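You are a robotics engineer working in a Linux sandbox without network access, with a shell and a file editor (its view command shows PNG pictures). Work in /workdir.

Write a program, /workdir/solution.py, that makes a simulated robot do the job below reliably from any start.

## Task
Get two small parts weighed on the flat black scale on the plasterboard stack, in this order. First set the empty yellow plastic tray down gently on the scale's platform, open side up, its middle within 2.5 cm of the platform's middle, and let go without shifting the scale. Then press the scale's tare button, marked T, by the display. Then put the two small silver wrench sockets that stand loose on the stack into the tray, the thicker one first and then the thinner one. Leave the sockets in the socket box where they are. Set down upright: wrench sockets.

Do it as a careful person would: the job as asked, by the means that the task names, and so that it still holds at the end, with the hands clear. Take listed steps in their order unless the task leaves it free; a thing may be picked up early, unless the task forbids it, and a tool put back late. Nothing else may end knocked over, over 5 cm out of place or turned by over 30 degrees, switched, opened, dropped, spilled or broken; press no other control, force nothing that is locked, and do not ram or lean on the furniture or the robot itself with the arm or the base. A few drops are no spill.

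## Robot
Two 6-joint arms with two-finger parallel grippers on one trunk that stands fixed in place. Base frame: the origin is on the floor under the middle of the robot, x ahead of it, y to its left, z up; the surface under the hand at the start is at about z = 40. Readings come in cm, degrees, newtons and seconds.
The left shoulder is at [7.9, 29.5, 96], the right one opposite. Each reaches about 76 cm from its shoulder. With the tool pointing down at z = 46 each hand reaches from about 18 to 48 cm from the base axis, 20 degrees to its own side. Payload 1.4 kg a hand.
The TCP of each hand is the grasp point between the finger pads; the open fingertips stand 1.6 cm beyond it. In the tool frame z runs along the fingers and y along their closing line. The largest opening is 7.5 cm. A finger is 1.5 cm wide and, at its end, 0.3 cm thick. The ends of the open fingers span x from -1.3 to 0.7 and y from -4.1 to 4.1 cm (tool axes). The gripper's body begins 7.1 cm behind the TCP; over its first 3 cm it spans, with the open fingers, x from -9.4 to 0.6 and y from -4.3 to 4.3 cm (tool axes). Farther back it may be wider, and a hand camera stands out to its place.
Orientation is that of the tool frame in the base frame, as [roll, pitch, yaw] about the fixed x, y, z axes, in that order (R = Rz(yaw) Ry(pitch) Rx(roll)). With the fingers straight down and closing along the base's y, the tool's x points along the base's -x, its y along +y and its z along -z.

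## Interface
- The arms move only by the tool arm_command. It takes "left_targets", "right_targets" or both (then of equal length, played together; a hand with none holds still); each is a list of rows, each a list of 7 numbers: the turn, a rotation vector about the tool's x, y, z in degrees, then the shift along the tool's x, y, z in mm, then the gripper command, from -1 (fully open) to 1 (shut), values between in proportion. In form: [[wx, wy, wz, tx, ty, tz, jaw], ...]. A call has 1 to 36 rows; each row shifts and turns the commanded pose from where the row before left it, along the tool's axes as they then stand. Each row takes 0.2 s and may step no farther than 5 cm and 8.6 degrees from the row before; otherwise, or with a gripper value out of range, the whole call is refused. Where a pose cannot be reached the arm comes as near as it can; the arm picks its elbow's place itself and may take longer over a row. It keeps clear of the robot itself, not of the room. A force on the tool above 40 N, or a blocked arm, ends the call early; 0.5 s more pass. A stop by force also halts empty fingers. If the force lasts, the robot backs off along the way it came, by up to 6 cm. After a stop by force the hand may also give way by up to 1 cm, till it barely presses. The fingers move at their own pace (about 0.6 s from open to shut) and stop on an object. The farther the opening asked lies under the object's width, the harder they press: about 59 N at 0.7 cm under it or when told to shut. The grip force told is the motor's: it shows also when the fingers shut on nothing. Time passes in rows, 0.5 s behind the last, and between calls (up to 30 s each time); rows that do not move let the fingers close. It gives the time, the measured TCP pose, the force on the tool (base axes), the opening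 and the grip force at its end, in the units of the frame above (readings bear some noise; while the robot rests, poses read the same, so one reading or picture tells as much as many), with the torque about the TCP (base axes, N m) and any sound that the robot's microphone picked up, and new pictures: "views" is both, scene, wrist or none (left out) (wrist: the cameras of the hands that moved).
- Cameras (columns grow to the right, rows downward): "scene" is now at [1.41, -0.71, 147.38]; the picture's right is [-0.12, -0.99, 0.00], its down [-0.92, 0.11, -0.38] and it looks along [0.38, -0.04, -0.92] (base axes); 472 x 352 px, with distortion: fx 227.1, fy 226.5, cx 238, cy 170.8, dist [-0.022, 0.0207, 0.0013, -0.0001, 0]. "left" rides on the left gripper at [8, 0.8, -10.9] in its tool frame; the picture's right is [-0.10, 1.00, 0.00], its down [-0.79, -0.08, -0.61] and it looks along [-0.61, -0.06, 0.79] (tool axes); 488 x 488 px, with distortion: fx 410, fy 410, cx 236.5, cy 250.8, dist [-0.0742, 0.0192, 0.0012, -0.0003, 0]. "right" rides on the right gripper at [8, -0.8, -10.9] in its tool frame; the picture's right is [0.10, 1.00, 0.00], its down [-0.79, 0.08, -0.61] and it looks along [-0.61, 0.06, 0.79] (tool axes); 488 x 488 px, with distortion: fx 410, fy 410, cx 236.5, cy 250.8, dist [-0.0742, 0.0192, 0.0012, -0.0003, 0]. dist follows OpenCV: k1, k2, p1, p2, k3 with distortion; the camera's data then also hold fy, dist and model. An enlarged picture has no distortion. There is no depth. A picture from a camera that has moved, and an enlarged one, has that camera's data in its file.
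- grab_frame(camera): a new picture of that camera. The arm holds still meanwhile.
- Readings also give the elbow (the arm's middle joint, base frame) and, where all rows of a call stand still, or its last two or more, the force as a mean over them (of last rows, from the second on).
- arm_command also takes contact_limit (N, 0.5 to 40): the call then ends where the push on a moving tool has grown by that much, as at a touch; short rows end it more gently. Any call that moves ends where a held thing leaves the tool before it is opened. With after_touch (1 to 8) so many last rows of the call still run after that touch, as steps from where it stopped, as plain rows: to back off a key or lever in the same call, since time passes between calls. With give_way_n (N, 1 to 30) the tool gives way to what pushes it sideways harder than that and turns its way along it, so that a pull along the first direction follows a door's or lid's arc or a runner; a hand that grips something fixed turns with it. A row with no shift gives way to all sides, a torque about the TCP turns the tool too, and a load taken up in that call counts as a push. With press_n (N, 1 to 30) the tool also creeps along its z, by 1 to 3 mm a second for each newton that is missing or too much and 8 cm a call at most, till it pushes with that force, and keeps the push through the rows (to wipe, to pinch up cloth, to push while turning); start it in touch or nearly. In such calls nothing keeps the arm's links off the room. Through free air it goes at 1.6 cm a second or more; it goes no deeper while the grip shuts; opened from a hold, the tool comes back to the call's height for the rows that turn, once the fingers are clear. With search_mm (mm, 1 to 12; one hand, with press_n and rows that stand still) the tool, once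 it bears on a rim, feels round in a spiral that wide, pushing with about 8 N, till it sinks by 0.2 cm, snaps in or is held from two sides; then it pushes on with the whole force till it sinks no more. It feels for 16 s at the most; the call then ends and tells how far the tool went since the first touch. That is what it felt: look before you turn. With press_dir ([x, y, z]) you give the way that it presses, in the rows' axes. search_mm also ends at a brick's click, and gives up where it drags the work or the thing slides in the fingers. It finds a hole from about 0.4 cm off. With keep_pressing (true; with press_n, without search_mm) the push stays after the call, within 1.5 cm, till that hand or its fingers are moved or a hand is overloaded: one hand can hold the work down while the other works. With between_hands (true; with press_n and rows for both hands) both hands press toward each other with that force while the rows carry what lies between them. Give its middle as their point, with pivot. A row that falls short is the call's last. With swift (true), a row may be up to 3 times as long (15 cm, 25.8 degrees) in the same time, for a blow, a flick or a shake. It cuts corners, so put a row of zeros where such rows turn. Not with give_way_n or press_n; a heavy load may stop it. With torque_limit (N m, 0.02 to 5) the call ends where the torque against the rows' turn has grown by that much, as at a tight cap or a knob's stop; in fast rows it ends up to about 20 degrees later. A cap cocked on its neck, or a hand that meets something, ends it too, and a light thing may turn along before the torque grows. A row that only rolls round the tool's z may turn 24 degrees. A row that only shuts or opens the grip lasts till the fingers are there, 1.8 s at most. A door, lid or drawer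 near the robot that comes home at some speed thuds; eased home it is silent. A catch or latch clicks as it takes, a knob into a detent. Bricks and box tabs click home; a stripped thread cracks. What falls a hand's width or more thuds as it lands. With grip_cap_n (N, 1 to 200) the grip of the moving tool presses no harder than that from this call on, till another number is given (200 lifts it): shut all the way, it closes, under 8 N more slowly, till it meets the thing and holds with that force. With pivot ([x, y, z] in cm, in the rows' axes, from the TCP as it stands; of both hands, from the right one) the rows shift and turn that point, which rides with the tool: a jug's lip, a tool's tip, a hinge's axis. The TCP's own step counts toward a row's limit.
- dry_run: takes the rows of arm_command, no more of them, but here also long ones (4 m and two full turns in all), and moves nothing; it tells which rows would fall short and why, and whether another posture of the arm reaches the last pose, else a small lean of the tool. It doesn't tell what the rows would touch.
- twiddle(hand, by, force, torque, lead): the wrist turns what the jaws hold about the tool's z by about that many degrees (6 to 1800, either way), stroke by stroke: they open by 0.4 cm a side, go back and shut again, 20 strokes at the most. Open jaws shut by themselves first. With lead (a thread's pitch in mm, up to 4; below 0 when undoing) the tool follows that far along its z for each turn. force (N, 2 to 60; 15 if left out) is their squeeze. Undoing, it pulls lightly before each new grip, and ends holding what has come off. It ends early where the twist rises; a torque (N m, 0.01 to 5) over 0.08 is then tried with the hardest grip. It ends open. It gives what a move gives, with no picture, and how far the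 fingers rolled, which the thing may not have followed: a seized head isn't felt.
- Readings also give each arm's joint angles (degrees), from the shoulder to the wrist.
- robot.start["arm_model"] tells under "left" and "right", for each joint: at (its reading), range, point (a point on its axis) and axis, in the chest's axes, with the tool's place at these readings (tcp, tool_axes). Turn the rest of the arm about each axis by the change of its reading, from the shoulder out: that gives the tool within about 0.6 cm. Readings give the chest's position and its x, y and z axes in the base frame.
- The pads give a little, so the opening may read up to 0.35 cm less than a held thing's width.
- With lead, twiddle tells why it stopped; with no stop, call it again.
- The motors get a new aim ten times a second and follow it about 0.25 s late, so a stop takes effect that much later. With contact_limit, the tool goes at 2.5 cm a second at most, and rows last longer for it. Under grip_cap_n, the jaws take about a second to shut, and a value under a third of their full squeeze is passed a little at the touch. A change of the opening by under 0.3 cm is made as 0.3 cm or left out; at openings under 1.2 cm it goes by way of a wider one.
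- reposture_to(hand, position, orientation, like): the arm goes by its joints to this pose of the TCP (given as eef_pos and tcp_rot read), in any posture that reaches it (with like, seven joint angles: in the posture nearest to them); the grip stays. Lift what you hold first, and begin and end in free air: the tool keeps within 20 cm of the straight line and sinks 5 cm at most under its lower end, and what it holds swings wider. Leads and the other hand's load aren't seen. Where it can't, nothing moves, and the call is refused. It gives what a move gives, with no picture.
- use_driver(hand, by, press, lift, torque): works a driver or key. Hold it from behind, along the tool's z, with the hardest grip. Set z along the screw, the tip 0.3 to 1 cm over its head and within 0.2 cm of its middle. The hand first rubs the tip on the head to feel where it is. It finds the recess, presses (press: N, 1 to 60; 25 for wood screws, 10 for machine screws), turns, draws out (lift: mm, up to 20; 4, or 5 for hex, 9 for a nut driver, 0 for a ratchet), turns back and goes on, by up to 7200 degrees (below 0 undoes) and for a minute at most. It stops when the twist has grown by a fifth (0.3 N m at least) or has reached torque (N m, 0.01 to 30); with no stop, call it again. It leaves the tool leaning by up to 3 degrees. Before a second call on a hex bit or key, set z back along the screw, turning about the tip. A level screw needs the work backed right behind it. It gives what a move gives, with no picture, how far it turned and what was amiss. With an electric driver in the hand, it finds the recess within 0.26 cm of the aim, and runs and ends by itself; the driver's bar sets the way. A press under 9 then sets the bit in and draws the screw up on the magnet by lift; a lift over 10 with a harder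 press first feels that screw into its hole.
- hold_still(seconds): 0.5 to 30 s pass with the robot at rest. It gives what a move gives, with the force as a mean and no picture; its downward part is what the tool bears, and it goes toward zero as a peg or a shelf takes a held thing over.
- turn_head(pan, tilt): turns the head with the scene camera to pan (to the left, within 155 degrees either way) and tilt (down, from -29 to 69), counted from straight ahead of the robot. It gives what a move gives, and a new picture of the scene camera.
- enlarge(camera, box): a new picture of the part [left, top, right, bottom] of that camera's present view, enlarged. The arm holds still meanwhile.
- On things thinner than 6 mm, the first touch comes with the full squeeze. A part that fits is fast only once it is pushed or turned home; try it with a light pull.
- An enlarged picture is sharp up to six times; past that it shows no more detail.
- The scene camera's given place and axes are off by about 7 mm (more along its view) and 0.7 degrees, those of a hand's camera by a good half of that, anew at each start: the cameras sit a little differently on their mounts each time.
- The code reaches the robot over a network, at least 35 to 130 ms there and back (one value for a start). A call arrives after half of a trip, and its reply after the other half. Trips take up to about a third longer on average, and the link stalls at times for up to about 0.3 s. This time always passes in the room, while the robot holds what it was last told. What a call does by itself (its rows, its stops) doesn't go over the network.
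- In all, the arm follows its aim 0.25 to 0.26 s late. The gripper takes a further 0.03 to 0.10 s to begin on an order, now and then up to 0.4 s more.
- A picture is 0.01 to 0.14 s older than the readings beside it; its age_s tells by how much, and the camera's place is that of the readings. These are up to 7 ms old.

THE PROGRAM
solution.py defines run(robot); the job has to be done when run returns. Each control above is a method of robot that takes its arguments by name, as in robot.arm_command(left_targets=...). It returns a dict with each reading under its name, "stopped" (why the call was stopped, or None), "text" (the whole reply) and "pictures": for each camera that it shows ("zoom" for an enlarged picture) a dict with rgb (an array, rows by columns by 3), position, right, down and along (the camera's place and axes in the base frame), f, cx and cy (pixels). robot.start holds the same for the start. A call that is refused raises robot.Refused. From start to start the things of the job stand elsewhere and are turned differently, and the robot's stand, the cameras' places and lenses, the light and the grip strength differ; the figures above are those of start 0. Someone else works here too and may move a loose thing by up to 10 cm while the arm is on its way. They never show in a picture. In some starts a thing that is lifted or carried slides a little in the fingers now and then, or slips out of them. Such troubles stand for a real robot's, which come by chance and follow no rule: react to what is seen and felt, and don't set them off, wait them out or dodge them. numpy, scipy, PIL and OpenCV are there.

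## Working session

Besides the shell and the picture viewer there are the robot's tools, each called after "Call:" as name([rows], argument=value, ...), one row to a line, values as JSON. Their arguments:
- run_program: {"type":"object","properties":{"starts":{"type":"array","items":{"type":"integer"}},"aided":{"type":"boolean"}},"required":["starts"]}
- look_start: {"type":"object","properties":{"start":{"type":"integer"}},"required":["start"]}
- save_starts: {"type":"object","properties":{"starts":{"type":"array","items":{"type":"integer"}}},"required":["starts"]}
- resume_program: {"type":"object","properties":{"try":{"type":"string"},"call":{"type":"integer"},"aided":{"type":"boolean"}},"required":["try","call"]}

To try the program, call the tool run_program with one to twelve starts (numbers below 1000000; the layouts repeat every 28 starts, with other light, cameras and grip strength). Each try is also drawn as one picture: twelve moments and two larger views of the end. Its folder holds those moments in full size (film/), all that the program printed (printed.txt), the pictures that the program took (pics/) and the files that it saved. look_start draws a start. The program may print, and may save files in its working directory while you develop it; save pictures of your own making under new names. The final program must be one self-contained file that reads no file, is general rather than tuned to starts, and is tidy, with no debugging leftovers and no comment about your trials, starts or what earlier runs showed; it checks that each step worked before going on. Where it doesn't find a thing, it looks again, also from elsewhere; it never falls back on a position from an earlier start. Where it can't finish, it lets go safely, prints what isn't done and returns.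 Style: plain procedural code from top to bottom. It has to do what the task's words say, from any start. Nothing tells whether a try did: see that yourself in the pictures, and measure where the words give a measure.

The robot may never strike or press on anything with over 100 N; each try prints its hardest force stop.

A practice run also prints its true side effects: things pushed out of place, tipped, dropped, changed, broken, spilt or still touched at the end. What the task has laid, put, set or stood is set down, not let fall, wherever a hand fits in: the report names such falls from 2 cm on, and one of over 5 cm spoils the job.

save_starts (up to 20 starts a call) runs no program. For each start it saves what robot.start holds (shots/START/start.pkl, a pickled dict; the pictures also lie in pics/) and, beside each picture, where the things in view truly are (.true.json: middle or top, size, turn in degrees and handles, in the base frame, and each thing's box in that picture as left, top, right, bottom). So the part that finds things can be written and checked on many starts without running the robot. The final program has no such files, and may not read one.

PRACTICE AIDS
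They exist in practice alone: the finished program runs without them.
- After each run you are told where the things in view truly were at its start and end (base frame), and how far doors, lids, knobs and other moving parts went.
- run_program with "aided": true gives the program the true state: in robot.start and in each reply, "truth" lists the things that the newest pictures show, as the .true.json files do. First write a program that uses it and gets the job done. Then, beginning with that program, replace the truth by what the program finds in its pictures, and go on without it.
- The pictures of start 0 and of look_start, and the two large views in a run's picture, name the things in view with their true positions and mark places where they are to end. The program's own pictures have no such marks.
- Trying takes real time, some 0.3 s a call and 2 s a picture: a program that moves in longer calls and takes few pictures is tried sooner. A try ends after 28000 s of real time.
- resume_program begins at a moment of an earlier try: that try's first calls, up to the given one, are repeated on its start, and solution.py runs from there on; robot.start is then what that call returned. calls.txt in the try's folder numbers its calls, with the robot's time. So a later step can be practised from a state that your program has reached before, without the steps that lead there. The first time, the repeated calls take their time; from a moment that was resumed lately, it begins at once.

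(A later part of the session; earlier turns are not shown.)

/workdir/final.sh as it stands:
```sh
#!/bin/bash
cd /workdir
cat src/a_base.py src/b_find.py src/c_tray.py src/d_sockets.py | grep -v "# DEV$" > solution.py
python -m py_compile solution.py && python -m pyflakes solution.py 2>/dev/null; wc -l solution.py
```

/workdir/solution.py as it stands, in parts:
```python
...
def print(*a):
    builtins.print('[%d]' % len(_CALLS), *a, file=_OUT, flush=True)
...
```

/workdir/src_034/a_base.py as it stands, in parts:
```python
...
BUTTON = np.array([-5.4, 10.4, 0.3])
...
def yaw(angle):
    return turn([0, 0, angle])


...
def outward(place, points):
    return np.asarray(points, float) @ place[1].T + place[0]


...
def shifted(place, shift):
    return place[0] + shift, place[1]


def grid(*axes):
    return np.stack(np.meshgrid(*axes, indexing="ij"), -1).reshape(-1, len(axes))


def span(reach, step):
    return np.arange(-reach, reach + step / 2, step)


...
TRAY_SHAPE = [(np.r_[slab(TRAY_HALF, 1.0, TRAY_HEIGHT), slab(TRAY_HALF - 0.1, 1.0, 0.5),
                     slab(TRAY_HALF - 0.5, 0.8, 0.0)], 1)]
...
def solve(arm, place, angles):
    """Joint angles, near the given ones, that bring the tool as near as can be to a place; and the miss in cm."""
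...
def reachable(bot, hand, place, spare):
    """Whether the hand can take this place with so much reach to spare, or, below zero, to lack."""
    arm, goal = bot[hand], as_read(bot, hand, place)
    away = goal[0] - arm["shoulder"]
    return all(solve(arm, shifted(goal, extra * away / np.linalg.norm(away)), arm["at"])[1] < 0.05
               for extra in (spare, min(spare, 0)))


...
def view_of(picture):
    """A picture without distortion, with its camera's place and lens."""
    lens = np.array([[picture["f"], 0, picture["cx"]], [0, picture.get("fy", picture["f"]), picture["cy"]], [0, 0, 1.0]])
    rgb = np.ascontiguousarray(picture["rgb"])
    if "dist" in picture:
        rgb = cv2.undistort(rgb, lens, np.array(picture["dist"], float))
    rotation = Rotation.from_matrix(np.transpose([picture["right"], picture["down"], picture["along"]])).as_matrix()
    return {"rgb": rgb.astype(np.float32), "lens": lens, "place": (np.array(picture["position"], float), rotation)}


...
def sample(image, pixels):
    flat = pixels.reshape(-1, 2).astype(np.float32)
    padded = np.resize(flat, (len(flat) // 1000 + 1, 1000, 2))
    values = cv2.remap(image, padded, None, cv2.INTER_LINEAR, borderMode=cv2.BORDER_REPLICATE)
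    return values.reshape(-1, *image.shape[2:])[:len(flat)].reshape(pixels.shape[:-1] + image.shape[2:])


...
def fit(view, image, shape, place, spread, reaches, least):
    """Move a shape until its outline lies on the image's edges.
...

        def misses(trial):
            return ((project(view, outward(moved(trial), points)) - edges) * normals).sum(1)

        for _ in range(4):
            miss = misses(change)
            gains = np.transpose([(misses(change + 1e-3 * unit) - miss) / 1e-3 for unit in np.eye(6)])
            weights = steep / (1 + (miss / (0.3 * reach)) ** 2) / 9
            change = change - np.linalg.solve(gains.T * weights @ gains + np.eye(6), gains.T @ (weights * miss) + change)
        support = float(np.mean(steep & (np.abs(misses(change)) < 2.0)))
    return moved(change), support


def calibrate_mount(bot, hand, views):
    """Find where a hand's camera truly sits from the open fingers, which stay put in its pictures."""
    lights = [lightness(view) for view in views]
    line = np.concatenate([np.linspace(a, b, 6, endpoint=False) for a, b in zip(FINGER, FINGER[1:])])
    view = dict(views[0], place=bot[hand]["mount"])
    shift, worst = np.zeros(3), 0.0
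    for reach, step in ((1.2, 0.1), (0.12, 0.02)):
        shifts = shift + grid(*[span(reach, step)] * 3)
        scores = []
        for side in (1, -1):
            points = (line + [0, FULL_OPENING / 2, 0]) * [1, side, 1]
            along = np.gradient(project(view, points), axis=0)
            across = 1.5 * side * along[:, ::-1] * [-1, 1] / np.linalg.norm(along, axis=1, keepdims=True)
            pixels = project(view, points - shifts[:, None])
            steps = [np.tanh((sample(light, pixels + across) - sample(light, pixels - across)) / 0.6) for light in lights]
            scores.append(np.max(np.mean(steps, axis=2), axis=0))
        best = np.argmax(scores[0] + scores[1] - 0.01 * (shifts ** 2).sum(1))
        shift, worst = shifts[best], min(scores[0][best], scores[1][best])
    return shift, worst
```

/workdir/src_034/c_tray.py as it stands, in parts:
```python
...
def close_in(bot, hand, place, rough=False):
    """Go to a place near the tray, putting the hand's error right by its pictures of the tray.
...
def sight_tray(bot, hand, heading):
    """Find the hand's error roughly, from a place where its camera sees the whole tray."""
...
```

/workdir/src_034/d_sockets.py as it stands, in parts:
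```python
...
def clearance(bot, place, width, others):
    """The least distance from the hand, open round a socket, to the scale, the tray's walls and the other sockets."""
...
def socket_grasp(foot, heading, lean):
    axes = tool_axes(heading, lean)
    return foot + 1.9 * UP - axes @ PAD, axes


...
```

```bash
cd /workdir && cat src/b_find.py src/d_sockets.py
```

```text
# ---------------------------------------------------------------- finding things from the head

def blobs(mask, points, smallest):
    """Middle, long side, short side and heading of the long side of each patch in a top view."""
    count, labels = cv2.connectedComponents(mask.astype(np.uint8))
    found = []
    for label in np.nonzero(np.bincount(labels.ravel(), minlength=count)[1:] >= smallest)[0] + 1:
        middle, sides, angle = cv2.minAreaRect(points[labels == label][:, :2].astype(np.float32))
        found.append((np.array(middle), max(sides), min(sides), angle + 90 * (sides[1] > sides[0])))
    return found


def without_tray(view):
    hidden = cv2.dilate((yellowness(view) > 0.5).astype(np.uint8), np.ones((5, 5), np.uint8))
    return dict(view, hidden=np.maximum(hidden, view.get("hidden", hidden)))


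def spot_scale(view, middle, half):
    """The scale's place, from its pale display and white T on the black top, or None."""
    light = lightness(view)
    view = without_tray(view)
    top, points = top_view(view, np.where(view["hidden"] > 0, np.percentile(light, 2), light).astype(np.float32),
                           np.r_[middle[:2], PLATFORM], half, 0.15)
    pale = cv2.morphologyEx(top, cv2.MORPH_TOPHAT, np.ones((23, 23), np.uint8)) > 0.55
    best, best_score = None, 0.65
    for centre, length, width, angle in blobs(pale, points, 200):
        if abs(length - 2 * DISPLAY_HALF[0]) > 1.0 or not 1.4 < width < 3.2:
            continue
        for rotation in (yaw(angle), yaw(angle + 180)):
            place = np.r_[centre, PLATFORM] - rotation @ DISPLAY, rotation
            letter = sample(top, (outward(place, BUTTON + grid(span(0.4, 0.2), span(0.4, 0.2), [0])) - points[0, 0])[:, 1::-1] / 0.15)
            place, support = fit(view, light, SCALE_SHAPE, place, [1, 1, 0.01, 0.01, 0.01, 5], (6, 4, 3), 0.04)
            if np.ptp(letter) > 0.3 and support > best_score:
                best, best_score = place, support
    return best


def spot_tray(view, middle, half):
    """The place of the yellow patch that has the tray's size, standing at the middle's height, or None."""
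    yellow = yellowness(view)
    top, points = top_view(view, yellow, middle + TRAY_HEIGHT * UP, half, 0.3)
    best, best_score = None, 0.5
    for centre, length, width, angle in blobs(top > 0.5, points, 1200):
        if not (16 < length < 26 and 11 < width < 20):
            continue
        place = np.r_[centre, middle[2]], yaw(angle % 180 - 90)
        place, support = fit(view, yellow, TRAY_SHAPE, place, [3, 3, 0.01, 0.01, 0.01, 10], (20, 12, 6, 3), 0.08)
        if support > best_score:
            best, best_score = place, support
    return best


def face(bot, pan, tilt):
    if bot.get("head") != (pan, tilt):
        bot["readings"] = bot["robot"].turn_head(pan=pan, tilt=tilt)
        bot["scene"] = view_of(bot["readings"]["pictures"]["scene"])
        bot["head"] = pan, tilt


def search(bot, spot):
    """Find the scale or the tray in a wide picture, from one side after another, and measure it in a close one."""
    for pan, tilt, middle in ((0, 66, [48, 0]), (-30, 62, [48, -35]), (30, 62, [48, 35]), (0, 56, [65, 0])):
        face(bot, pan, tilt)
        middle, half = np.r_[middle, BOARD], np.array([28, 52])
        place = spot(head_view(bot, middle, half * [1, 0.9]), middle, half)
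        if place is not None:
            place = spot(head_view(bot, place[0], 15), np.r_[place[0][:2], ground_at(bot, place[0])], (18, 18))
        if place is not None:
            return place
    return None


def ground_at(bot, point):
    """The height of the scale or of the board, whichever lies under a point."""
    return PLATFORM if "scale" in bot and beyond(bot["scale"], SCALE_MIDDLE, SCALE_HALF, point) < 0 else BOARD


def find_scale(bot):
    """Find the scale, and from its known size how far along its view the head camera truly sits."""
    bot["scale"] = search(bot, spot_scale) or give_up("the scale was not found")
    view = head_view(bot, bot["scale"][0], 15)
    seen, support = fit(view, lightness(view), SCALE_SHAPE, bot["scale"], [4, 4, 4, 0.01, 0.01, 2], (8, 6, 4, 3), 0.04)
    if support > 0.7:
        bot["head offset"] = (bot["scale"][0] - seen[0]) @ view["place"][1][:, 2]


def survey(bot):
    """Measure the scale and the tray afresh. Returns the close picture of the scale."""
    face(bot, 0, 66)
    view = head_view(bot, bot["scale"][0], 17)
    scale, support = fit(without_tray(view), lightness(view), SCALE_SHAPE, bot["scale"],
                         [1, 1, 0.01, 0.01, 0.01, 3], (12, 8, 6, 4, 3), 0.04)
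    if support < 0.55:
        scale = search(bot, spot_scale) or give_up("the scale was not found")
        view = head_view(bot, scale[0], 17)
    bot["scale"] = scale
    tray = spot_tray(view, scale[0], (16, 22))
    if tray is None or np.linalg.norm(tray[0] - scale[0]) > 6:
        tray = search(bot, spot_tray) or give_up("the tray was not found")
    bot["tray"] = tray
    return view


def shows_zero(view, scale):
    """Whether the display's text is as short as "0 g"."""
    points = outward(scale, DISPLAY + grid(span(2.8, 0.05), span(0.45, 0.15) + 0.15, [0]))
    light = sample(lightness(view), project(view, points)).reshape(-1, 7)
    ink = np.percentile(light, 75) - light.min(1)
    columns = np.nonzero(ink > max(0.45 * ink.max(), 0.15))[0]
    print('display', round(float(ink.max()), 2), len(columns) and round(np.ptp(columns) * 0.05, 2))  # DEV
    return len(columns) > 0 and 2.0 < 0.05 * np.ptp(columns) < 3.4


def follow_tray(view, guess, spread, least):
    """The tray's place near a guess, or None. The spread tells how unsure its position, height and tilt are."""
    yellow = yellowness(view)
    sideways, height, tilt = spread
    sought = seek(view, yellow, TRAY_SHAPE, guess, grid(span(4, 0.4), span(4, 0.4), [0]), 6, 0.7)
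    fits = [fit(view, yellow, TRAY_SHAPE, place, [sideways, sideways, height, tilt, tilt, 5], wide + (20, 12, 6, 4, 3), 0.08)
            for place, wide in itertools.product((guess, sought), ((), (50, 35)))]
    best = max(support for _, support in fits)
    print('tray support', np.round([support for _, support in fits], 2))  # DEV
    return next(place for place, support in fits if support > best - 0.03) if best > least else None


def follow_socket(view, guess, width, reach):
    """A socket's place near a guess, from its polished mouth and then its whole outline, or None."""
    pixel = inward(view["place"], guess[0])[2] / view["lens"][0, 0]
    size = width / pixel
    image, mouth = glitter(view, 5, size / 5), socket_shape(width, SOCKET_HEIGHT - 0.15, 1.5 * pixel)
    place = seek(view, image, mouth, guess, grid(span(reach, 0.2), span(reach, 0.2), span(1.5, 0.75)), size / 10, 0.7)
    place, first = fit(view, image, mouth, place, [2, 2, 2, 3, 3, 0.01], size * np.array([0.2, 0.12, 0.06, 0.04]), 0.08)
    place, second = fit(view, glitter(view, 3, 7), socket_shape(width, -0.03, 1.5 * pixel), place,
                        [1, 1, 1, 4, 4, 0.01], (10, 6, 4, 3), 0.06)
    print('socket support', round(first, 2), round(second, 2), turn_vector(place[1] @ guess[1].T).round(1))  # DEV
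    return place if first > 0.3 and second > 0.45 else None


def spot_sockets(view, middle, half, ground, least):
    """Foot and bore of each socket that stands on the ground's height: a round dark hole in a bright rim."""
    step, bores = 0.08, np.arange(1.2, 2.4, 0.08)
    top, points = top_view(view, lightness(view), np.r_[middle[:2], ground + SOCKET_HEIGHT], half, step)
    slopes = np.array(np.gradient(top)) / step
    slopes /= np.linalg.norm(slopes, axis=0) + 0.8
    offsets = np.array(np.meshgrid(span(1.6, step), span(1.6, step), indexing="ij"))
    distance = np.linalg.norm(offsets, axis=0) + 1e-6
    rings = [np.exp(-((distance - bore / 2) / 0.06) ** 2) for bore in bores]
    scores = np.array([sum(cv2.filter2D(slope, -1, offset / distance * ring / ring.sum())
                           for slope, offset in zip(slopes, offsets)) for ring in rings])
    best, found = scores.max(0), []
    for row, column in np.argwhere((best == cv2.dilate(best, np.ones((25, 25)))) & (best > least)):
        bore = np.average(bores, weights=np.maximum(scores[:, row, column] - 0.7 * best[row, column], 0))
        pixel = project(view, points[row, column])
        if ((pixel > 20) & (pixel < np.array(view["rgb"].shape[1::-1]) - 20)).all():
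            found.append((points[row, column] - SOCKET_HEIGHT * UP, bore))
            print('hole', found[-1][0].round(1), round(bore, 2), round(float(best[row, column]), 2))  # DEV
    return found


def beyond(place, middle, half, points):
    """How far points lie outside a level rectangle in a frame; negative within it."""
    excess = np.abs(inward(place, points)[..., :2] - middle) - half
    return np.linalg.norm(np.maximum(excess, 0), axis=-1) + np.minimum(excess.max(-1), 0)


def round_mouth(view, image, foot, width):
    """The image's median on a circle at the height of a socket's mouth."""
    return np.median(sample(image, project(view, foot + disc(width, SOCKET_HEIGHT))))


def rim_width(view, foot):
    """The width of the bright ring at a socket's mouth."""
    light, pixel = lightness(view), inward(view["place"], foot)[2] / view["lens"][0, 0]
    ridges = np.tanh((light - blur(light, 0.25 / pixel)) / 0.15)
    widths, angles = np.arange(1.5, 2.9, 0.03), np.radians(np.arange(0, 360, 10))
    rings = widths[:, None, None] / 2 * np.c_[np.cos(angles), np.sin(angles), 0 * angles]
    middles = foot + grid(span(0.3, 0.05), span(0.3, 0.05), [SOCKET_HEIGHT])
    scores = sample(ridges, project(view, middles[:, None, None] + rings)).mean(2).max(0)
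    return np.average(widths, weights=np.maximum(scores - scores.max() + 0.2 * abs(scores.max()), 1e-9))


def sockets_in_tray(bot):
    """The feet of the sockets that stand in the tray."""
    tray, view = bot["tray"], head_view(bot, bot["tray"][0], 12)
    return [foot for foot, _ in spot_sockets(view, tray[0], (13, 13), tray[0][2] + TRAY_FLOOR, 0.55)
            if beyond(tray, 0, TRAY_HALF, foot) < -1 and round_mouth(view, yellowness(view), foot, 1.6) < 0.4]


def loose_sockets(bot, wanted):
    """The feet of the sockets on the bare board, the thickest first; the search spreads from beside the scale."""
    beside = outward(bot["scale"], [-9, 22, 0])
    tiles = sorted(grid([34, 54], [-45, -15, 15, 45], [BOARD]), key=lambda tile: np.linalg.norm(tile - beside))
    found = []
    for (pan, tilt), tile in itertools.product(((0, 66), (30, 62), (-30, 62)), [beside] + tiles):
        face(bot, pan, tilt)
        view = head_view(bot, tile, 12)
        warmth = np.log((view["rgb"][..., 0] + 12) / (view["rgb"][..., 2] + 12))
        for foot, bore in spot_sockets(view, tile, (16, 22), BOARD, 0.66):
            if (1.33 < bore < 2.05 and round_mouth(view, warmth, foot, 4.5) < np.median(warmth) + 0.19
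                    and beyond(bot["scale"], SCALE_MIDDLE, SCALE_HALF, foot) > 0.5
                    and all(np.linalg.norm(foot - other[0]) > 2 for other in found)):
                found.append((foot, rim_width(view, foot)))
                print('loose', foot.round(1), round(bore, 2), round(found[-1][1], 2))  # DEV
        if len(found) >= wanted:
            break
    return [foot for foot, _ in sorted(found, key=lambda socket: -socket[1])]


# ---------------------------------------------------------------- the sockets

def clearance(bot, place, width, others):
    """The least distance from the hand, open round a socket, to the scale, the tray's walls and the other sockets."""
    edge = np.concatenate([np.linspace(a, b, 3, endpoint=False) for a, b in zip(FINGER, FINGER[1:])])
    edge = np.r_[edge, [[-1.95, 0.5, 0.25], [-2.8, 1.0, -1.5], [0.6, 2.0, -3.7], [0.6, 2.9, -5.5]]] + [0, width / 2 + 0.6, 0]
    points = outward(place, np.r_[edge, edge * [1, -1, 1], grid([6, 8, 10], [-2.5, 0, 2.5], [-9.0])])
    things = [(beyond(bot["scale"], SCALE_MIDDLE, SCALE_HALF, points), PLATFORM - 0.5),
              (np.abs(beyond(bot["tray"], 0, TRAY_HALF - 0.15, points)) - 0.15, bot["tray"][0][2] + TRAY_HEIGHT)]
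    things += [(np.linalg.norm((points - foot)[:, :2], axis=1) - SOCKET_WIDTHS[0] / 2, foot[2] + SOCKET_HEIGHT)
               for foot in others]
    return min(np.maximum(aside, points[:, 2] - top).min() for aside, top in things)


def socket_grasp(foot, heading, lean):
    axes = tool_axes(heading, lean)
    return foot + 1.9 * UP - axes @ PAD, axes


def plan_socket(bot, foot, width, others):
    """Choose a hand, its place at the socket, a spot in the tray and how far the hand swings on the way."""
    spots = outward(bot["tray"], grid(span(4.0, 0.5), span(6.0, 0.5), [TRAY_FLOOR]))
    spots = [spot for spot in spots if all(np.linalg.norm(spot - other) > 4.0 for other in others)]
    headings = sorted(range(-90, 91, 15), key=abs)
    margins = [(spare, room) for rooms in ((0.4, 0.15), (-0.3,)) for spare in SPARES[1:] for room in rooms]
    for (spare, room), hand, lean in itertools.product(margins, SIDE, (18, 24, 30, 36, 41)):
        grasps = ((heading, socket_grasp(foot, heading, lean)) for heading in headings)
        heading, grasp = next(((heading, grasp) for heading, grasp in grasps if clearance(bot, grasp, width, others) > room
                               and reachable(bot, hand, grasp, spare)), (None, None))
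        spots.sort(key=lambda spot: np.linalg.norm(spot - bot[hand]["shoulder"]))
        for last in () if grasp is None else (0, -15 * SIDE[hand], -30 * SIDE[hand]):
            spot = next((spot for spot in spots if clearance(bot, socket_grasp(spot, last, lean), width, others) > room + 0.3), None)
            if spot is not None and reachable(bot, hand, socket_grasp(spot, last, lean), spare):
                print('socket plan', spare, room, hand, lean, heading, inward(bot["tray"], spot).round(1), last)  # DEV
                return hand, grasp, spot, last - heading
    give_up("a socket lies out of reach")


def see_socket(bot, hand, guess, width, reach):
    corners = outward(guess, grid([-1, 1], [-1, 1], [0]) * (reach + 1.5) + SOCKET_HEIGHT / 2 * UP)
    return follow_socket(hand_view(bot, hand, corners), guess, width, reach)


def holds_socket(bot, hand, width):
    return abs(opening_of(bot, hand) - width) < 0.6


def take_socket(bot, hand, foot, width, grasp):
    """Lead the fingers down either side of the socket by the hand's camera and shut them."""
    socket = foot, np.eye(3)
    bot[hand]["opening"] = width + 1.2
    upright = socket_grasp(foot, heading_of(grasp[1][:, 2]), 18)
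    stops = [shifted(upright, -13 * upright[1][:, 2])] + [shifted(grasp, height * UP) for height in (6.0, 3.0, 2.6)]
    move(bot, hand, overhead(upright))
    for stop, reach in zip(stops, (4.0, 2.0, 1.0, 0.6)):
        seen = move(bot, hand, stop, 1.2) and see_socket(bot, hand, socket, width, reach)
        if not seen:
            return False
        shift = outward(seen, 1.9 * UP) - outward(socket, 1.9 * UP)
        if np.linalg.norm(shift) > reach + 0.8:
            return False
        align(bot, hand, shifted(socket, shift), socket)
        print('socket', shift.round(2), error_of(bot, hand), 'off', (hand_place(bot, hand)[0] - grasp[0]).round(2))  # DEV
        if reach < 1.5 and np.linalg.norm((hand_place(bot, hand)[0] - grasp[0])[:2]) < 0.25:
            break
    if not move(bot, hand, grasp, 0.6):
        return False
    seen = see_socket(bot, hand, socket, width, 0.6)  # DEV
    print('at socket', seen and (outward(seen, 1.9 * UP) - outward(socket, 1.9 * UP)).round(2), (hand_place(bot, hand)[0] - grasp[0]).round(2))  # DEV
    grip(bot, hand, 0.0, grip_cap_n=200)
    return holds_socket(bot, hand, width)


def carry_socket(bot, hand, foot, width, spot, swing):
    """Lift the socket over the tray's rim and stand it on the spot; the hand's camera checks each stage."""
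    hold = relative((foot, np.eye(3)), hand_place(bot, hand))
    above = bot["tray"][0][2] + TRAY_HEIGHT + 1.8
    last = spot + yielding(bot, hand, spot)
    stops = [(np.r_[foot[:2], above], np.eye(3)), (np.r_[last[:2], above], yaw(swing)), (last, yaw(swing))]
    trail = []
    for index, stop in enumerate(stops):
        trail.append(read_place(bot, hand))
        arrived = close_in(bot, hand, compose(stop, hold)) if index == 1 else move(bot, hand, compose(stop, hold), 0.7)
        if not holds_socket(bot, hand, width):
            return
        if not arrived:
            retrace(bot, hand, trail)
            return
        print('held', compose(hand_place(bot, hand), relative(hold, ORIGIN))[0].round(2), opening_of(bot, hand), robot_truth(bot) and true_sockets())  # DEV
    lower(bot, hand, compose((spot, yaw(swing)), hold), 0.25)
    print('down', spot.round(2), robot_truth(bot), true_sockets())  # DEV


def load_tray(bot):
    """Stand the sockets in the tray one after the other, each time going by what the head sees there.

    A socket that feels thinner in the grip than the one that is due is left standing for later.
    """
    felt, searches = [], 0
    for _ in range(10):
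        survey(bot)
        set_tray(bot)
        inside = sockets_in_tray(bot)
        missing = SOCKET_WIDTHS[len(inside):]
        if not missing:
            return
        loose = loose_sockets(bot, len(missing))
        if len(loose) < len(missing):
            searches += 1
            if searches > 1:
                give_up("a socket was not found standing on the stack")
            continue
        widths = [min([width for place, width in felt if np.linalg.norm(place - foot) < 2], default=np.inf) for foot in loose]
        foot, width = loose.pop(np.argmax(widths)), missing[0]
        hand, grasp, spot, swing = plan_socket(bot, foot, width, inside + loose)
        taken = take_socket(bot, hand, foot, width, grasp)
        too_thin = 1.5 < opening_of(bot, hand) < width - 0.31 and max(widths) == np.inf
        if too_thin:
            felt.append((foot, opening_of(bot, hand)))
        if taken and not too_thin:
            carry_socket(bot, hand, foot, width, spot, swing)
        else:
            bot[hand]["error"] = ORIGIN
        let_go(bot, hand, 1.1)
    give_up("the sockets would not stay in the tray")


# ---------------------------------------------------------------- the job

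def look_round(bot):
    for hand in SIDE:
        calibrate(bot, hand)
        park(bot, hand)
    find_scale(bot)
    survey(bot)


def clear_off(bot):
    """Set down whatever a hand still holds, and take both hands away."""
    for hand in SIDE:
        try:
            if bot[hand]["opening"] == 0 and opening_of(bot, hand) > 0.08:
                press_down(bot, hand, 2, 20)
            let_go(bot, hand, 1.1)
        except bot["robot"].Refused as refusal:
            print("The %s hand could not be taken away: %s" % (hand, refusal))


def run(robot):
    bot = get_ready(robot)
    steps = [(look_round, "finding the scale and the tray"), (set_tray, "setting the tray on the scale"),
             (tare, "pressing the tare button"), (load_tray, "putting both sockets into the tray")]
    for index, (step, _) in enumerate(steps):
        try:
            step(bot)
        except (Stuck, robot.Refused) as trouble:
            clear_off(bot)
            print("Stopped: %s. Not done: %s." % (trouble, ", ".join(name for _, name in steps[index:])))
            return
    print("Done: the tray stands on the tared scale with both sockets in it.")
```

```bash
cd /workdir && cat src/c_tray.py; cat dbg.py dev_tail.py
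```

```text
# ---------------------------------------------------------------- getting ready

def get_ready(robot):
    start = robot.start
    bot = {"robot": robot, "readings": start, "head offset": 0.0, "tared": False}
    for hand in SIDE:
        model, view = start["arm_model"][hand], view_of(start["pictures"][hand])
        arm = bot[hand] = {key: np.array(model[key], float)[JOINTS] for key in ("axis", "point", "at", "range")}
        arm["chest"] = np.array(start["chest position"], float)
        arm["shoulder"] = arm["chest"] + arm["point"][0]
        arm["tool"] = np.array(model["tcp"], float), Rotation.from_matrix(np.transpose(model["tool_axes"])).as_matrix()
        arm["low"], arm["high"] = arm["range"].T + np.outer([1, -1], [3, 1.0, 24, 3, 3, 3])
        arm["command"], arm["opening"], arm["error"] = arm["at"], FULL_OPENING, ORIGIN
        arm["view"], arm["mount"] = view, relative(read_place(bot, hand), view["place"])
    return bot


def calibrate(bot, hand):
    """Look at the fingers against several backgrounds until both stand out."""
    views = [bot[hand]["view"]]
    for x, y, height in ((24, 22, 22), (28, 27, 19), (32, 32, 20), (36, 18, 26)):
        move(bot, hand, (np.array([x, y * SIDE[hand], BOARD + height]), tool_axes(0, 0)), 3.0)
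        views.append(hand_view(bot, hand))
        shift, clearness = calibrate_mount(bot, hand, views)
        if clearness > 0.55:
            break
    if clearness > 0.25:
        bot[hand]["mount"] = shifted(bot[hand]["mount"], shift)


# ---------------------------------------------------------------- the tray

def tray_goal(bot, flipped):
    """The tray's place on the platform, a little off the middle so that the button stays free."""
    return compose(bot["scale"], (TRAY_SHIFT, yaw(180 * flipped)))


def tray_sits_well(bot):
    """Whether the tray is near the platform's middle and, until the scale is tared, clear of the button."""
    place = relative(bot["scale"], bot["tray"])
    offset, corners = np.linalg.norm(place[0][:2]), outward(place, slab(TRAY_HALF, 1.0, 0.0))
    print('tray in scale', place[0].round(2), round(heading_of(place[1][:, 0]), 1), true_tray())  # DEV
    if bot["tared"]:
        return offset < 2.35
    return offset < 2.15 and corners[:, 1].max() < BUTTON[1] - 0.9


def plan_tray(bot):
    """A hand and a pinch on one wall (in the tray's frame) with which it reaches the tray and its goal, or None."""
    options = itertools.product(("right", "left"), (0, 180, 90, 270), (0.0, 2.0, 4.0), (20, 26, 31, 36, 41))
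    options = sorted(options, key=lambda option: option[3] + 3 * option[2] + 30 * (option[1] % 180 > 0))
    for spare, (hand, heading, back, lean) in itertools.product(SPARES[:-2], options):
        across = np.abs(yaw(heading).T @ np.r_[TRAY_HALF, 0])[1]
        pinch = yaw(heading) @ [-back, SIDE[hand] * (across - 0.15), TRAY_HEIGHT - 1.0], tool_axes(heading, lean)
        flipped = (bot["scale"][1] @ pinch[1])[0, 2] < 0
        places = compose(bot["tray"], pinch), compose(tray_goal(bot, flipped), pinch)
        if all(place[1][0, 2] > -0.1 and reachable(bot, hand, place, spare) for place in places):
            print('spare', spare, hand, heading, back, lean)  # DEV
            return hand, pinch, flipped
    return None


def plan_draw(bot):
    """A hand, a place with its fingertips just inside the tray's near wall, and a free way toward the robot."""
    tray = bot["tray"]
    heading = max((0, 90, 180, 270), key=lambda angle: (tray[1] @ yaw(angle))[0, 0])
    tip = yaw(heading) @ [2.0 - np.abs(yaw(heading).T @ np.r_[TRAY_HALF, 0])[0], 0, TRAY_HEIGHT - 1.2]
    corners = outward(tray, slab(TRAY_HALF, 1.0, 0.0))
    for length, spare, hand, lean in itertools.product((10, 7, 4), SPARES, SIDE, (26, 34, 42)):
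        axes, pull = tool_axes(heading, lean), tray[1] @ yaw(heading) @ [-length, 0, 0]
        hook = compose(tray, (tip - axes @ FINGERTIP, axes))
        if ((tray[0] + pull)[0] > NEAREST and beyond(bot["scale"], SCALE_MIDDLE, SCALE_HALF, corners + pull).min() > 1
                and reachable(bot, hand, hook, spare)):
            print('draw', length, spare, hand, lean)  # DEV
            return hand, hook, pull
    give_up("the tray lies out of reach")


def close_in(bot, hand, place, rough=False):
    """Go to a place near the tray, putting the hand's error right by its pictures of the tray.

    Returns the last picture, or None if the hand was stopped or the tray is not where it should be.
    """
    before = bot[hand]["error"]
    for _ in range(3):
        if not move(bot, hand, place, 2.5 if rough else 1.2):
            break
        view = hand_view(bot, hand)
        seen = follow_tray(view, bot["tray"], (3, 1.5, 4) if rough else (1.5, 0.5, 1), 0.6)
        if seen is None:
            break
        align(bot, hand, seen, bot["tray"])
        print('on tray', error_of(bot, hand))  # DEV
        if np.linalg.norm(bot[hand]["error"][0] - before[0]) > (4.5 if rough else 3.0):
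            break
        if rough or np.linalg.norm(hand_place(bot, hand)[0] - place[0]) < 1.3:
            return dict(view, place=camera_place(bot, hand))
    bot[hand]["error"] = before
    return None


def sight_tray(bot, hand, heading):
    """Find the hand's error roughly, from a place where its camera sees the whole tray."""
    for back, lean in ((9, 15), (12, 20), (15, 25), (18, 30)):
        lookout = overhead((bot["tray"][0] + yaw(heading) @ [-back, 0, 0], tool_axes(heading, lean)))
        if reachable(bot, hand, lookout, SPARES[0]):
            break
    return close_in(bot, hand, lookout, rough=True)


def reach_rim(bot, hand, target, room):
    """Lead the open fingers to a place at the tray's rim, coming down from so far back; tell whether they got there."""
    heading = heading_of(target[1][:, 2])
    bot[hand]["opening"] = FULL_OPENING
    return sight_tray(bot, hand, heading) and all(close_in(bot, hand, shifted(target, yaw(heading) @ [-back, 0, height]))
                                                  for back, height in ((room + 4, 7.0), (room, 4.0), (0, 0)))


def pinch_tray(bot, hand, pinch):
    """Bring the fingers down either side of the wall, clear of the near rim, and shut them."""
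    target = compose(bot["tray"], pinch)
    if not reach_rim(bot, hand, target, 3.0 - 0.75 * np.abs(pinch[0][:2]).min()):
        return False
    if np.linalg.norm(hand_place(bot, hand)[0] - target[0]) > 0.6:
        move(bot, hand, target, 1.0)
    grip(bot, hand, 2.0)
    grip(bot, hand, 0.0, grip_cap_n=200)
    return holds_tray(bot, hand)


def holds_tray(bot, hand):
    return 0.08 < opening_of(bot, hand) < 0.9


def watch_tray(bot, hand, pinched, over_scale):
    """The carried tray's place, given how it sat in the hand at the pinch.

    The hand's camera tells how far it has slid since; the head tells where it is and how far its free end sags.
    """
    wrist = hand_place(bot, hand)
    guess = compose(wrist, pinched)
    print('unslid', guess[0].round(2), turn_vector(guess[1]).round(1))  # DEV
    guess = follow_tray(hand_view(bot, hand), guess, (1, 1.5, 1), 0.6) or guess
    print('slid', guess[0].round(2), turn_vector(guess[1]).round(1))  # DEV
    view = head_view(bot, guess[0], 17)
    tilted = follow_tray(view, guess, (3, 0.6, 5), 0.4) if over_scale else None
    if tilted is not None:
        sag = turn([np.clip(turn_vector(tilted[1] @ guess[1].T)[0], -6, 6), 0, 0])
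        guess = wrist[0] + sag @ (guess[0] - wrist[0]), sag @ guess[1]
    return follow_tray(view, guess, (3, 0.01, 0.01), 0.4) or guess


def carry_tray(bot, hand, flipped):
    """Lift the pinched tray, bring it over the platform and lower it; the cameras check each stage."""
    pinched, hold = relative(hand_place(bot, hand), bot["tray"]), relative(bot["tray"], hand_place(bot, hand))
    goal = tray_goal(bot, flipped)
    way = yielding(bot, hand, compose(goal, hold)[0])
    lifted = np.r_[bot["tray"][0][:2], PLATFORM + 3.8], bot["tray"][1]
    stops = [lifted, lifted, ((lifted[0] + goal[0] + 3.4 * UP) / 2, goal[1]), shifted(goal, 2.8 * UP),
             shifted(goal, 0.7 * way + 0.8 * UP), shifted(goal, 0.7 * way)]
    trail = []
    for index, stop in enumerate(stops):
        trail.append(read_place(bot, hand))
        arrived = move(bot, hand, compose(stop, hold), 1.2 if index < 4 else 0.6)
        if not holds_tray(bot, hand):
            return
        if not arrived:
            retrace(bot, hand, trail)
            return
        tray = watch_tray(bot, hand, pinched, index > 1)
        print('tray', (tray[0] - goal[0]).round(2), turn_vector(tray[1] @ goal[1].T).round(1), opening_of(bot, hand), true_tray())  # DEV
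        hold = relative(tray, hand_place(bot, hand))
    lower(bot, hand, compose(goal, hold), 0.2)
    print('down', robot_truth(bot))  # DEV


def let_go(bot, hand, gap):
    """Ease the grip, open to so much more than the held width and rise straight out."""
    width = opening_of(bot, hand)
    if width < FULL_OPENING - 1:
        grip(bot, hand, width + 0.4)
        grip(bot, hand, width + gap)
    nudge(bot, hand, 5.5 * UP, 0.8)
    park(bot, hand)


def set_tray(bot):
    """Move the tray until the head sees it sit well on the platform. If it stands too far off, slide it nearer first."""
    for _ in range(7):
        if tray_sits_well(bot):
            return
        plan = plan_tray(bot)
        if plan:
            hand, pinch, flipped = plan
            if pinch_tray(bot, hand, pinch):
                carry_tray(bot, hand, flipped)
        else:
            hand, hook, pull = plan_draw(bot)
            if reach_rim(bot, hand, hook, 0.0):
                nudge(bot, hand, pull)
        let_go(bot, hand, 2.0)
        bot[hand]["error"] = ORIGIN
        survey(bot)
    if not tray_sits_well(bot):
        give_up("the tray would not come to rest on the platform")


# ---------------------------------------------------------------- the tare button

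def plan_button(bot):
    """Choose a hand and a pose with its shut fingers on the button, leaning away from the tray."""
    for spare, lean, hand in itertools.product(SPARES, (15, 21, 27, 33), SIDE):
        heading = 0 if bot["scale"][1][0, 0] > 0 else 180
        axes = tool_axes(heading, lean, -13 if heading == 0 else 13)
        touch = compose(bot["scale"], (BUTTON + [0, 0.1, 0] - axes @ FINGERTIP, axes))
        if reachable(bot, hand, shifted(touch, -0.8 * UP), spare):
            print('button plan', spare, lean, hand)  # DEV
            return hand, touch
    give_up("the tare button lies out of reach")


def reach_button(bot, hand, touch):
    """Lead the shut fingers to just above the button by the hand's camera; tell whether they got there."""
    bot[hand]["opening"] = 0.0
    if not sight_tray(bot, hand, 0):
        return False
    for back, height in ((4, 8.0), (0, 3.0), (0, 1.0), (0, 0.7), (0, 0.5)):
        view = close_in(bot, hand, shifted(touch, [-back, 0, height]))
        if view is None:
            return False
        view, light = without_tray(view), lightness(view)
        seen = seek(view, light, PANEL_SHAPE, bot["scale"], grid(span(1.2, 0.1), span(1.2, 0.1), [0]), 3, 0.5)
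        seen, support = fit(view, light, PANEL_SHAPE, seen, [1, 1, 0.05, 0.01, 0.01, 0.01], (6, 4, 3), 0.04)
        if support > 0.5:
            align(bot, hand, seen, bot["scale"])
        off = hand_place(bot, hand)[0] - touch[0]
        print('button', round(support, 2), error_of(bot, hand), 'off', off.round(2))  # DEV
        if off[2] < 1.5 and np.linalg.norm(off[:2]) < (0.3 if height > 0.5 else 0.55):
            return True
    return False


def tare(bot):
    """Press the button until the display shows zero; where it can't be read, the button's click must do."""
    clicks = 0
    for force in (3, 4, 6, 9, 12):
        hand, touch = plan_button(bot)
        if reach_button(bot, hand, touch):
            press_down(bot, hand, force, 6)
            clicks += "click" in bot["readings"]["text"]
            print('pressed', (hand_place(bot, hand)[0] - touch[0]).round(2), clicks)  # DEV
        nudge(bot, hand, 3 * UP)
        park(bot, hand)
        view = survey(bot)
        if not tray_sits_well(bot):
            set_tray(bot)
        elif shows_zero(view, bot["scale"]) or clicks > 1:
            bot["tared"] = True
            return
        bot[hand]["error"] = ORIGIN
    give_up("the display does not show zero")
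# appended in development only: overlays of every fit
import os
OVER=[]
_fit=fit
def fit(view,image,shape,place,spread,reaches,least):
    p,s=_fit(view,image,shape,place,spread,reaches,least)
    im=np.clip((view['rgb'][:,:,::-1]/255.)**.7*255,0,255).astype(np.uint8).copy()
    for pl,col in ((place,(255,200,0)),(p,(0,0,255))):
        for q in outline(view,shape,pl,6.0)[1]: cv2.circle(im,tuple(np.int32(np.round(q))),1,col,-1)
    cv2.putText(im,'%d c%d s=%.2f'%(len(OVER),len(globals().get('_CALLS',[])),s),(3,18),0,0.6,(0,255,0),2)
    OVER.append(im)
    return p,s


# ---- development wrapper
import pickle, traceback, time, builtins
_OUT = open('out.txt', 'w')
np.set_printoptions(suppress=True, linewidth=200)
_CALLS, _NOTES = [], []
def print(*a):
    builtins.print('[%d]' % len(_CALLS), *a, file=_OUT, flush=True)
def _fmt(v): return np.round(v, 2).tolist()
class _Proxy:
    def __init__(s, r): s._r = r; s.start = r.start; s.Refused = r.Refused
    def __getattr__(s, name):
        def call(**k):
            r = getattr(s._r, name)(**k)
            _CALLS.append((name, k, r))
            if name == 'arm_command':
                h = 'left' if 'left_targets' in k else 'right'
                _MOVES.append(dict(call=len(_CALLS), hand=h, rows=k[h + '_targets'], options={a: b for a, b in k.items() if 'targets' not in a}, read={a: b for a, b in r.items() if a not in ('pictures', 'truth')}))
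                extra = [l for l in r['text'].split('\n') if not l.startswith(('left_', 'right_', 'time', 'chest', 'head', 'truth')) and 'allow a turn' not in l]
                builtins.print('   .%d' % len(_CALLS), r['time'], h[0], len(k[h + '_targets']), {a: (b if a != 'press_dir' else '') for a, b in k.items() if 'targets' not in a} or '', r[h + '_eef_pos'], 'F', r[h + '_force'], 'w', r[h + '_grip_width'], r[h + '_gripper_force'], r['stopped'] or '', extra or '', file=_OUT, flush=True)
            return r
        return call
_hand_view, _head_view = hand_view, head_view
_VIEWS = []
def hand_view(bot, hand, points=None):
    v = _hand_view(bot, hand, points)
    _VIEWS.append(dict(v, rgb=v['rgb'].astype(np.uint8), cam=hand, call=len(_CALLS), tool=hand_place(bot, hand), error=bot[hand]['error'], points=points, opening=opening_of(bot, hand), truth=_CALLS[-1][2].get('truth')))
    return v
def head_view(bot, middle, half):
    v = _head_view(bot, middle, half)
    _VIEWS.append(dict(v, rgb=v['rgb'].astype(np.uint8), cam='scene', call=len(_CALLS), middle=middle, half=half, truth=_CALLS[-1][2].get('truth')))
    return v
def _things(name):
    for c in _CALLS[::-1]:
        f = [t for t in c[2].get('truth') or [] if t['name'] == name and 'centre' in t]
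        if f: return f
    return []
def true_tray():
    return ['TRUE'] + [(t['centre'], t['yaw'], t['foot_top_z']) for t in _things('tees tray')]
def true_sockets():
    return ['TRUE'] + [(t['size'][0], t['centre'], t.get('foot_top_z')) for t in _things('wrench socket')]
def robot_truth(bot):
    if bot['robot'].start.get('truth'): bot['robot'].grab_frame(camera='scene')
    return true_tray()
def error_of(bot, hand):
    return 'err', bot[hand]['error'][0].round(2).tolist(), turn_vector(bot[hand]['error'][1]).round(1).tolist()
def true_button():
    return [t.get('now') for t in _things('mixing scale tare button')]
_move = move
def move(bot, hand, place, speed=2.5):
    ok = _move(bot, hand, place, speed)
    d = relative(place, hand_place(bot, hand))
    builtins.print('        miss', (hand_place(bot, hand)[0] - place[0]).round(2), turn_vector(d[1]).round(1), file=_OUT)
    return ok
_MOVES, _BOT = [], []
_get_ready = get_ready
def get_ready(robot):
    _BOT.append(_get_ready(robot))
    return _BOT[0]
_run = run
def run(robot):
    try:
        _run(_Proxy(robot))
    except Exception:
        builtins.print(traceback.format_exc()[-600:]); print(traceback.format_exc())
    pickle.dump(_VIEWS, open('views.pkl', 'wb'))
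    pickle.dump((_MOVES, {a: b for a, b in robot.start.items() if a != 'pictures'}), open('moves.pkl', 'wb'))
    os.makedirs('over', exist_ok=True)
    for i, im in enumerate(OVER):
        cv2.imwrite('over_%03d.jpg' % i, im)
```

```bash
cd /workdir && ./final.sh && grep -n "print\|open(\|DEV\|truth\|pickle" solution.py; awk 'length>120{print FILENAME": "FNR": "length}' solution.py; python - <<'E'
import ast,re
s=open('/workdir/solution.py').read()
t=ast.parse(s)
names=[n.name for n in t.body if isinstance(n,(ast.FunctionDef,ast.ClassDef))]+[x.id for n in t.body if isinstance(n,ast.Assign) for x in n.targets if isinstance(x,ast.Name)]
for n in names:
    c=len(re.findall(r'\b'+n+r'\b',s))
    if c<2: print('unused',n)
for f in t.body:
    if isinstance(f,ast.FunctionDef):
        st={x.id for x in ast.walk(f) if isinstance(x,ast.Name) and isinstance(x.ctx,ast.Store)}|{a.arg for a in f.args.args}
        ld={x.id for x in ast.walk(f) if isinstance(x,ast.Name) and isinstance(x.ctx,ast.Load)}
        if st-ld-{'_'}: print(f.name,st-ld)
E
```

```text
1089 solution.py
1075:            print("The %s hand could not be taken away: %s" % (hand, refusal))
1087:            print("Stopped: %s. Not done: %s." % (trouble, ", ".join(name for _, name in steps[index:])))
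1089:    print("Done: the tray stands on the tared scale with both sockets in it.")
solution.py: 300: 121
solution.py: 455: 121
solution.py: 474: 122
solution.py: 511: 134
solution.py: 598: 125
solution.py: 794: 121
solution.py: 863: 121
solution.py: 941: 125
solution.py: 963: 123
solution.py: 967: 133
solution.py: 1042: 126
unused run
```

```bash
cd /workdir && cp -r src src_036 && python - <<'E'
import re
def sub(path, old, new):
    s=open(path).read()
    assert s.count(old)==1,(path,old,s.count(old))
    open(path,'w').write(s.replace(old,new))
A,B,C,D='src/a_base.py','src/b_find.py','src/c_tray.py','src/d_sockets.py'
sub(A,'''    lens = np.array([[picture["f"], 0, picture["cx"]], [0, picture.get("fy", picture["f"]), picture["cy"]], [0, 0, 1.0]])
''','''    fx, fy = picture["f"], picture.get("fy", picture["f"])
    lens = np.array([[fx, 0, picture["cx"]], [0, fy, picture["cy"]], [0, 0, 1.0]])
''')
sub(A,'''            change = change - np.linalg.solve(gains.T * weights @ gains + np.eye(6), gains.T @ (weights * miss) + change)
''','''            slope = gains.T @ (weights * miss) + change
            change = change - np.linalg.solve(gains.T * weights @ gains + np.eye(6), slope)
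''')
sub(A,'''            steps = [np.tanh((sample(light, pixels + across) - sample(light, pixels - across)) / 0.6) for light in lights]
            scores.append(np.max(np.mean(steps, axis=2), axis=0))
''','''            steps = np.array([sample(light, pixels + across) - sample(light, pixels - across) for light in lights])
            scores.append(np.tanh(steps / 0.6).mean(2).max(0))
''')
sub(B,'''            letter = sample(top, (outward(place, BUTTON + grid(span(0.4, 0.2), span(0.4, 0.2), [0])) - points[0, 0])[:, 1::-1] / 0.15)
''','''            patch = outward(place, BUTTON + grid(span(0.4, 0.2), span(0.4, 0.2), [0]))
            letter = sample(top, (patch - points[0, 0])[:, 1::-1] / 0.15)
''')
sub(B,'''    fits = [fit(view, yellow, TRAY_SHAPE, place, [sideways, sideways, height, tilt, tilt, 5], wide + (20, 12, 6, 4, 3), 0.08)
''','''    freedom = [sideways, sideways, height, tilt, tilt, 5]
    fits = [fit(view, yellow, TRAY_SHAPE, place, freedom, wide + (20, 12, 6, 4, 3), 0.08)
''')
sub(C,'''    return sight_tray(bot, hand, heading) and all(close_in(bot, hand, shifted(target, yaw(heading) @ [-back, 0, height]))
                                                  for back, height in ((room + 4, 7.0), (room, 4.0), (0, 0)))
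''','''    stops = [shifted(target, yaw(heading) @ [-back, 0, height]) for back, height in ((room + 4, 7), (room, 4), (0, 0))]
    return sight_tray(bot, hand, heading) and all(close_in(bot, hand, stop) for stop in stops)
''')
sub(C,'''"""Move the tray until the head sees it sit well on the platform. If it stands too far off, slide it nearer first."""''','''"""Move the tray until the head sees it sit well on the platform; from too far off, slide it nearer first."""''')
sub(D,'''    edge = np.r_[edge, [[-1.95, 0.5, 0.25], [-2.8, 1.0, -1.5], [0.6, 2.0, -3.7], [0.6, 2.9, -5.5]]] + [0, width / 2 + 0.6, 0]
''','''    knuckles = [[-1.95, 0.5, 0.25], [-2.8, 1.0, -1.5], [0.6, 2.0, -3.7], [0.6, 2.9, -5.5]]
    edge = np.r_[edge, knuckles] + [0, width / 2 + 0.6, 0]
''')
sub(D,'''        heading, grasp = next(((heading, grasp) for heading, grasp in grasps if clearance(bot, grasp, width, others) > room
                               and reachable(bot, hand, grasp, spare)), (None, None))
''','''        heading, grasp = next(((heading, grasp) for heading, grasp in grasps
                               if clearance(bot, grasp, width, others) > room and reachable(bot, hand, grasp, spare)),
                              (None, None))
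''')
sub(D,'''            spot = next((spot for spot in spots if clearance(bot, socket_grasp(spot, last, lean), width, others) > room + 0.3), None)
''','''            spot = next((spot for spot in spots
                         if clearance(bot, socket_grasp(spot, last, lean), width, others) > room + 0.3), None)
''')
sub(D,'''        widths = [min([width for place, width in felt if np.linalg.norm(place - foot) < 2], default=np.inf) for foot in loose]
''','''        widths = [min([width for place, width in felt if np.linalg.norm(place - foot) < 2], default=np.inf)
                  for foot in loose]
''')
E
./final.sh; awk 'length>120{print FILENAME": "FNR": "length}' solution.py
```

```text
1097 solution.py
```

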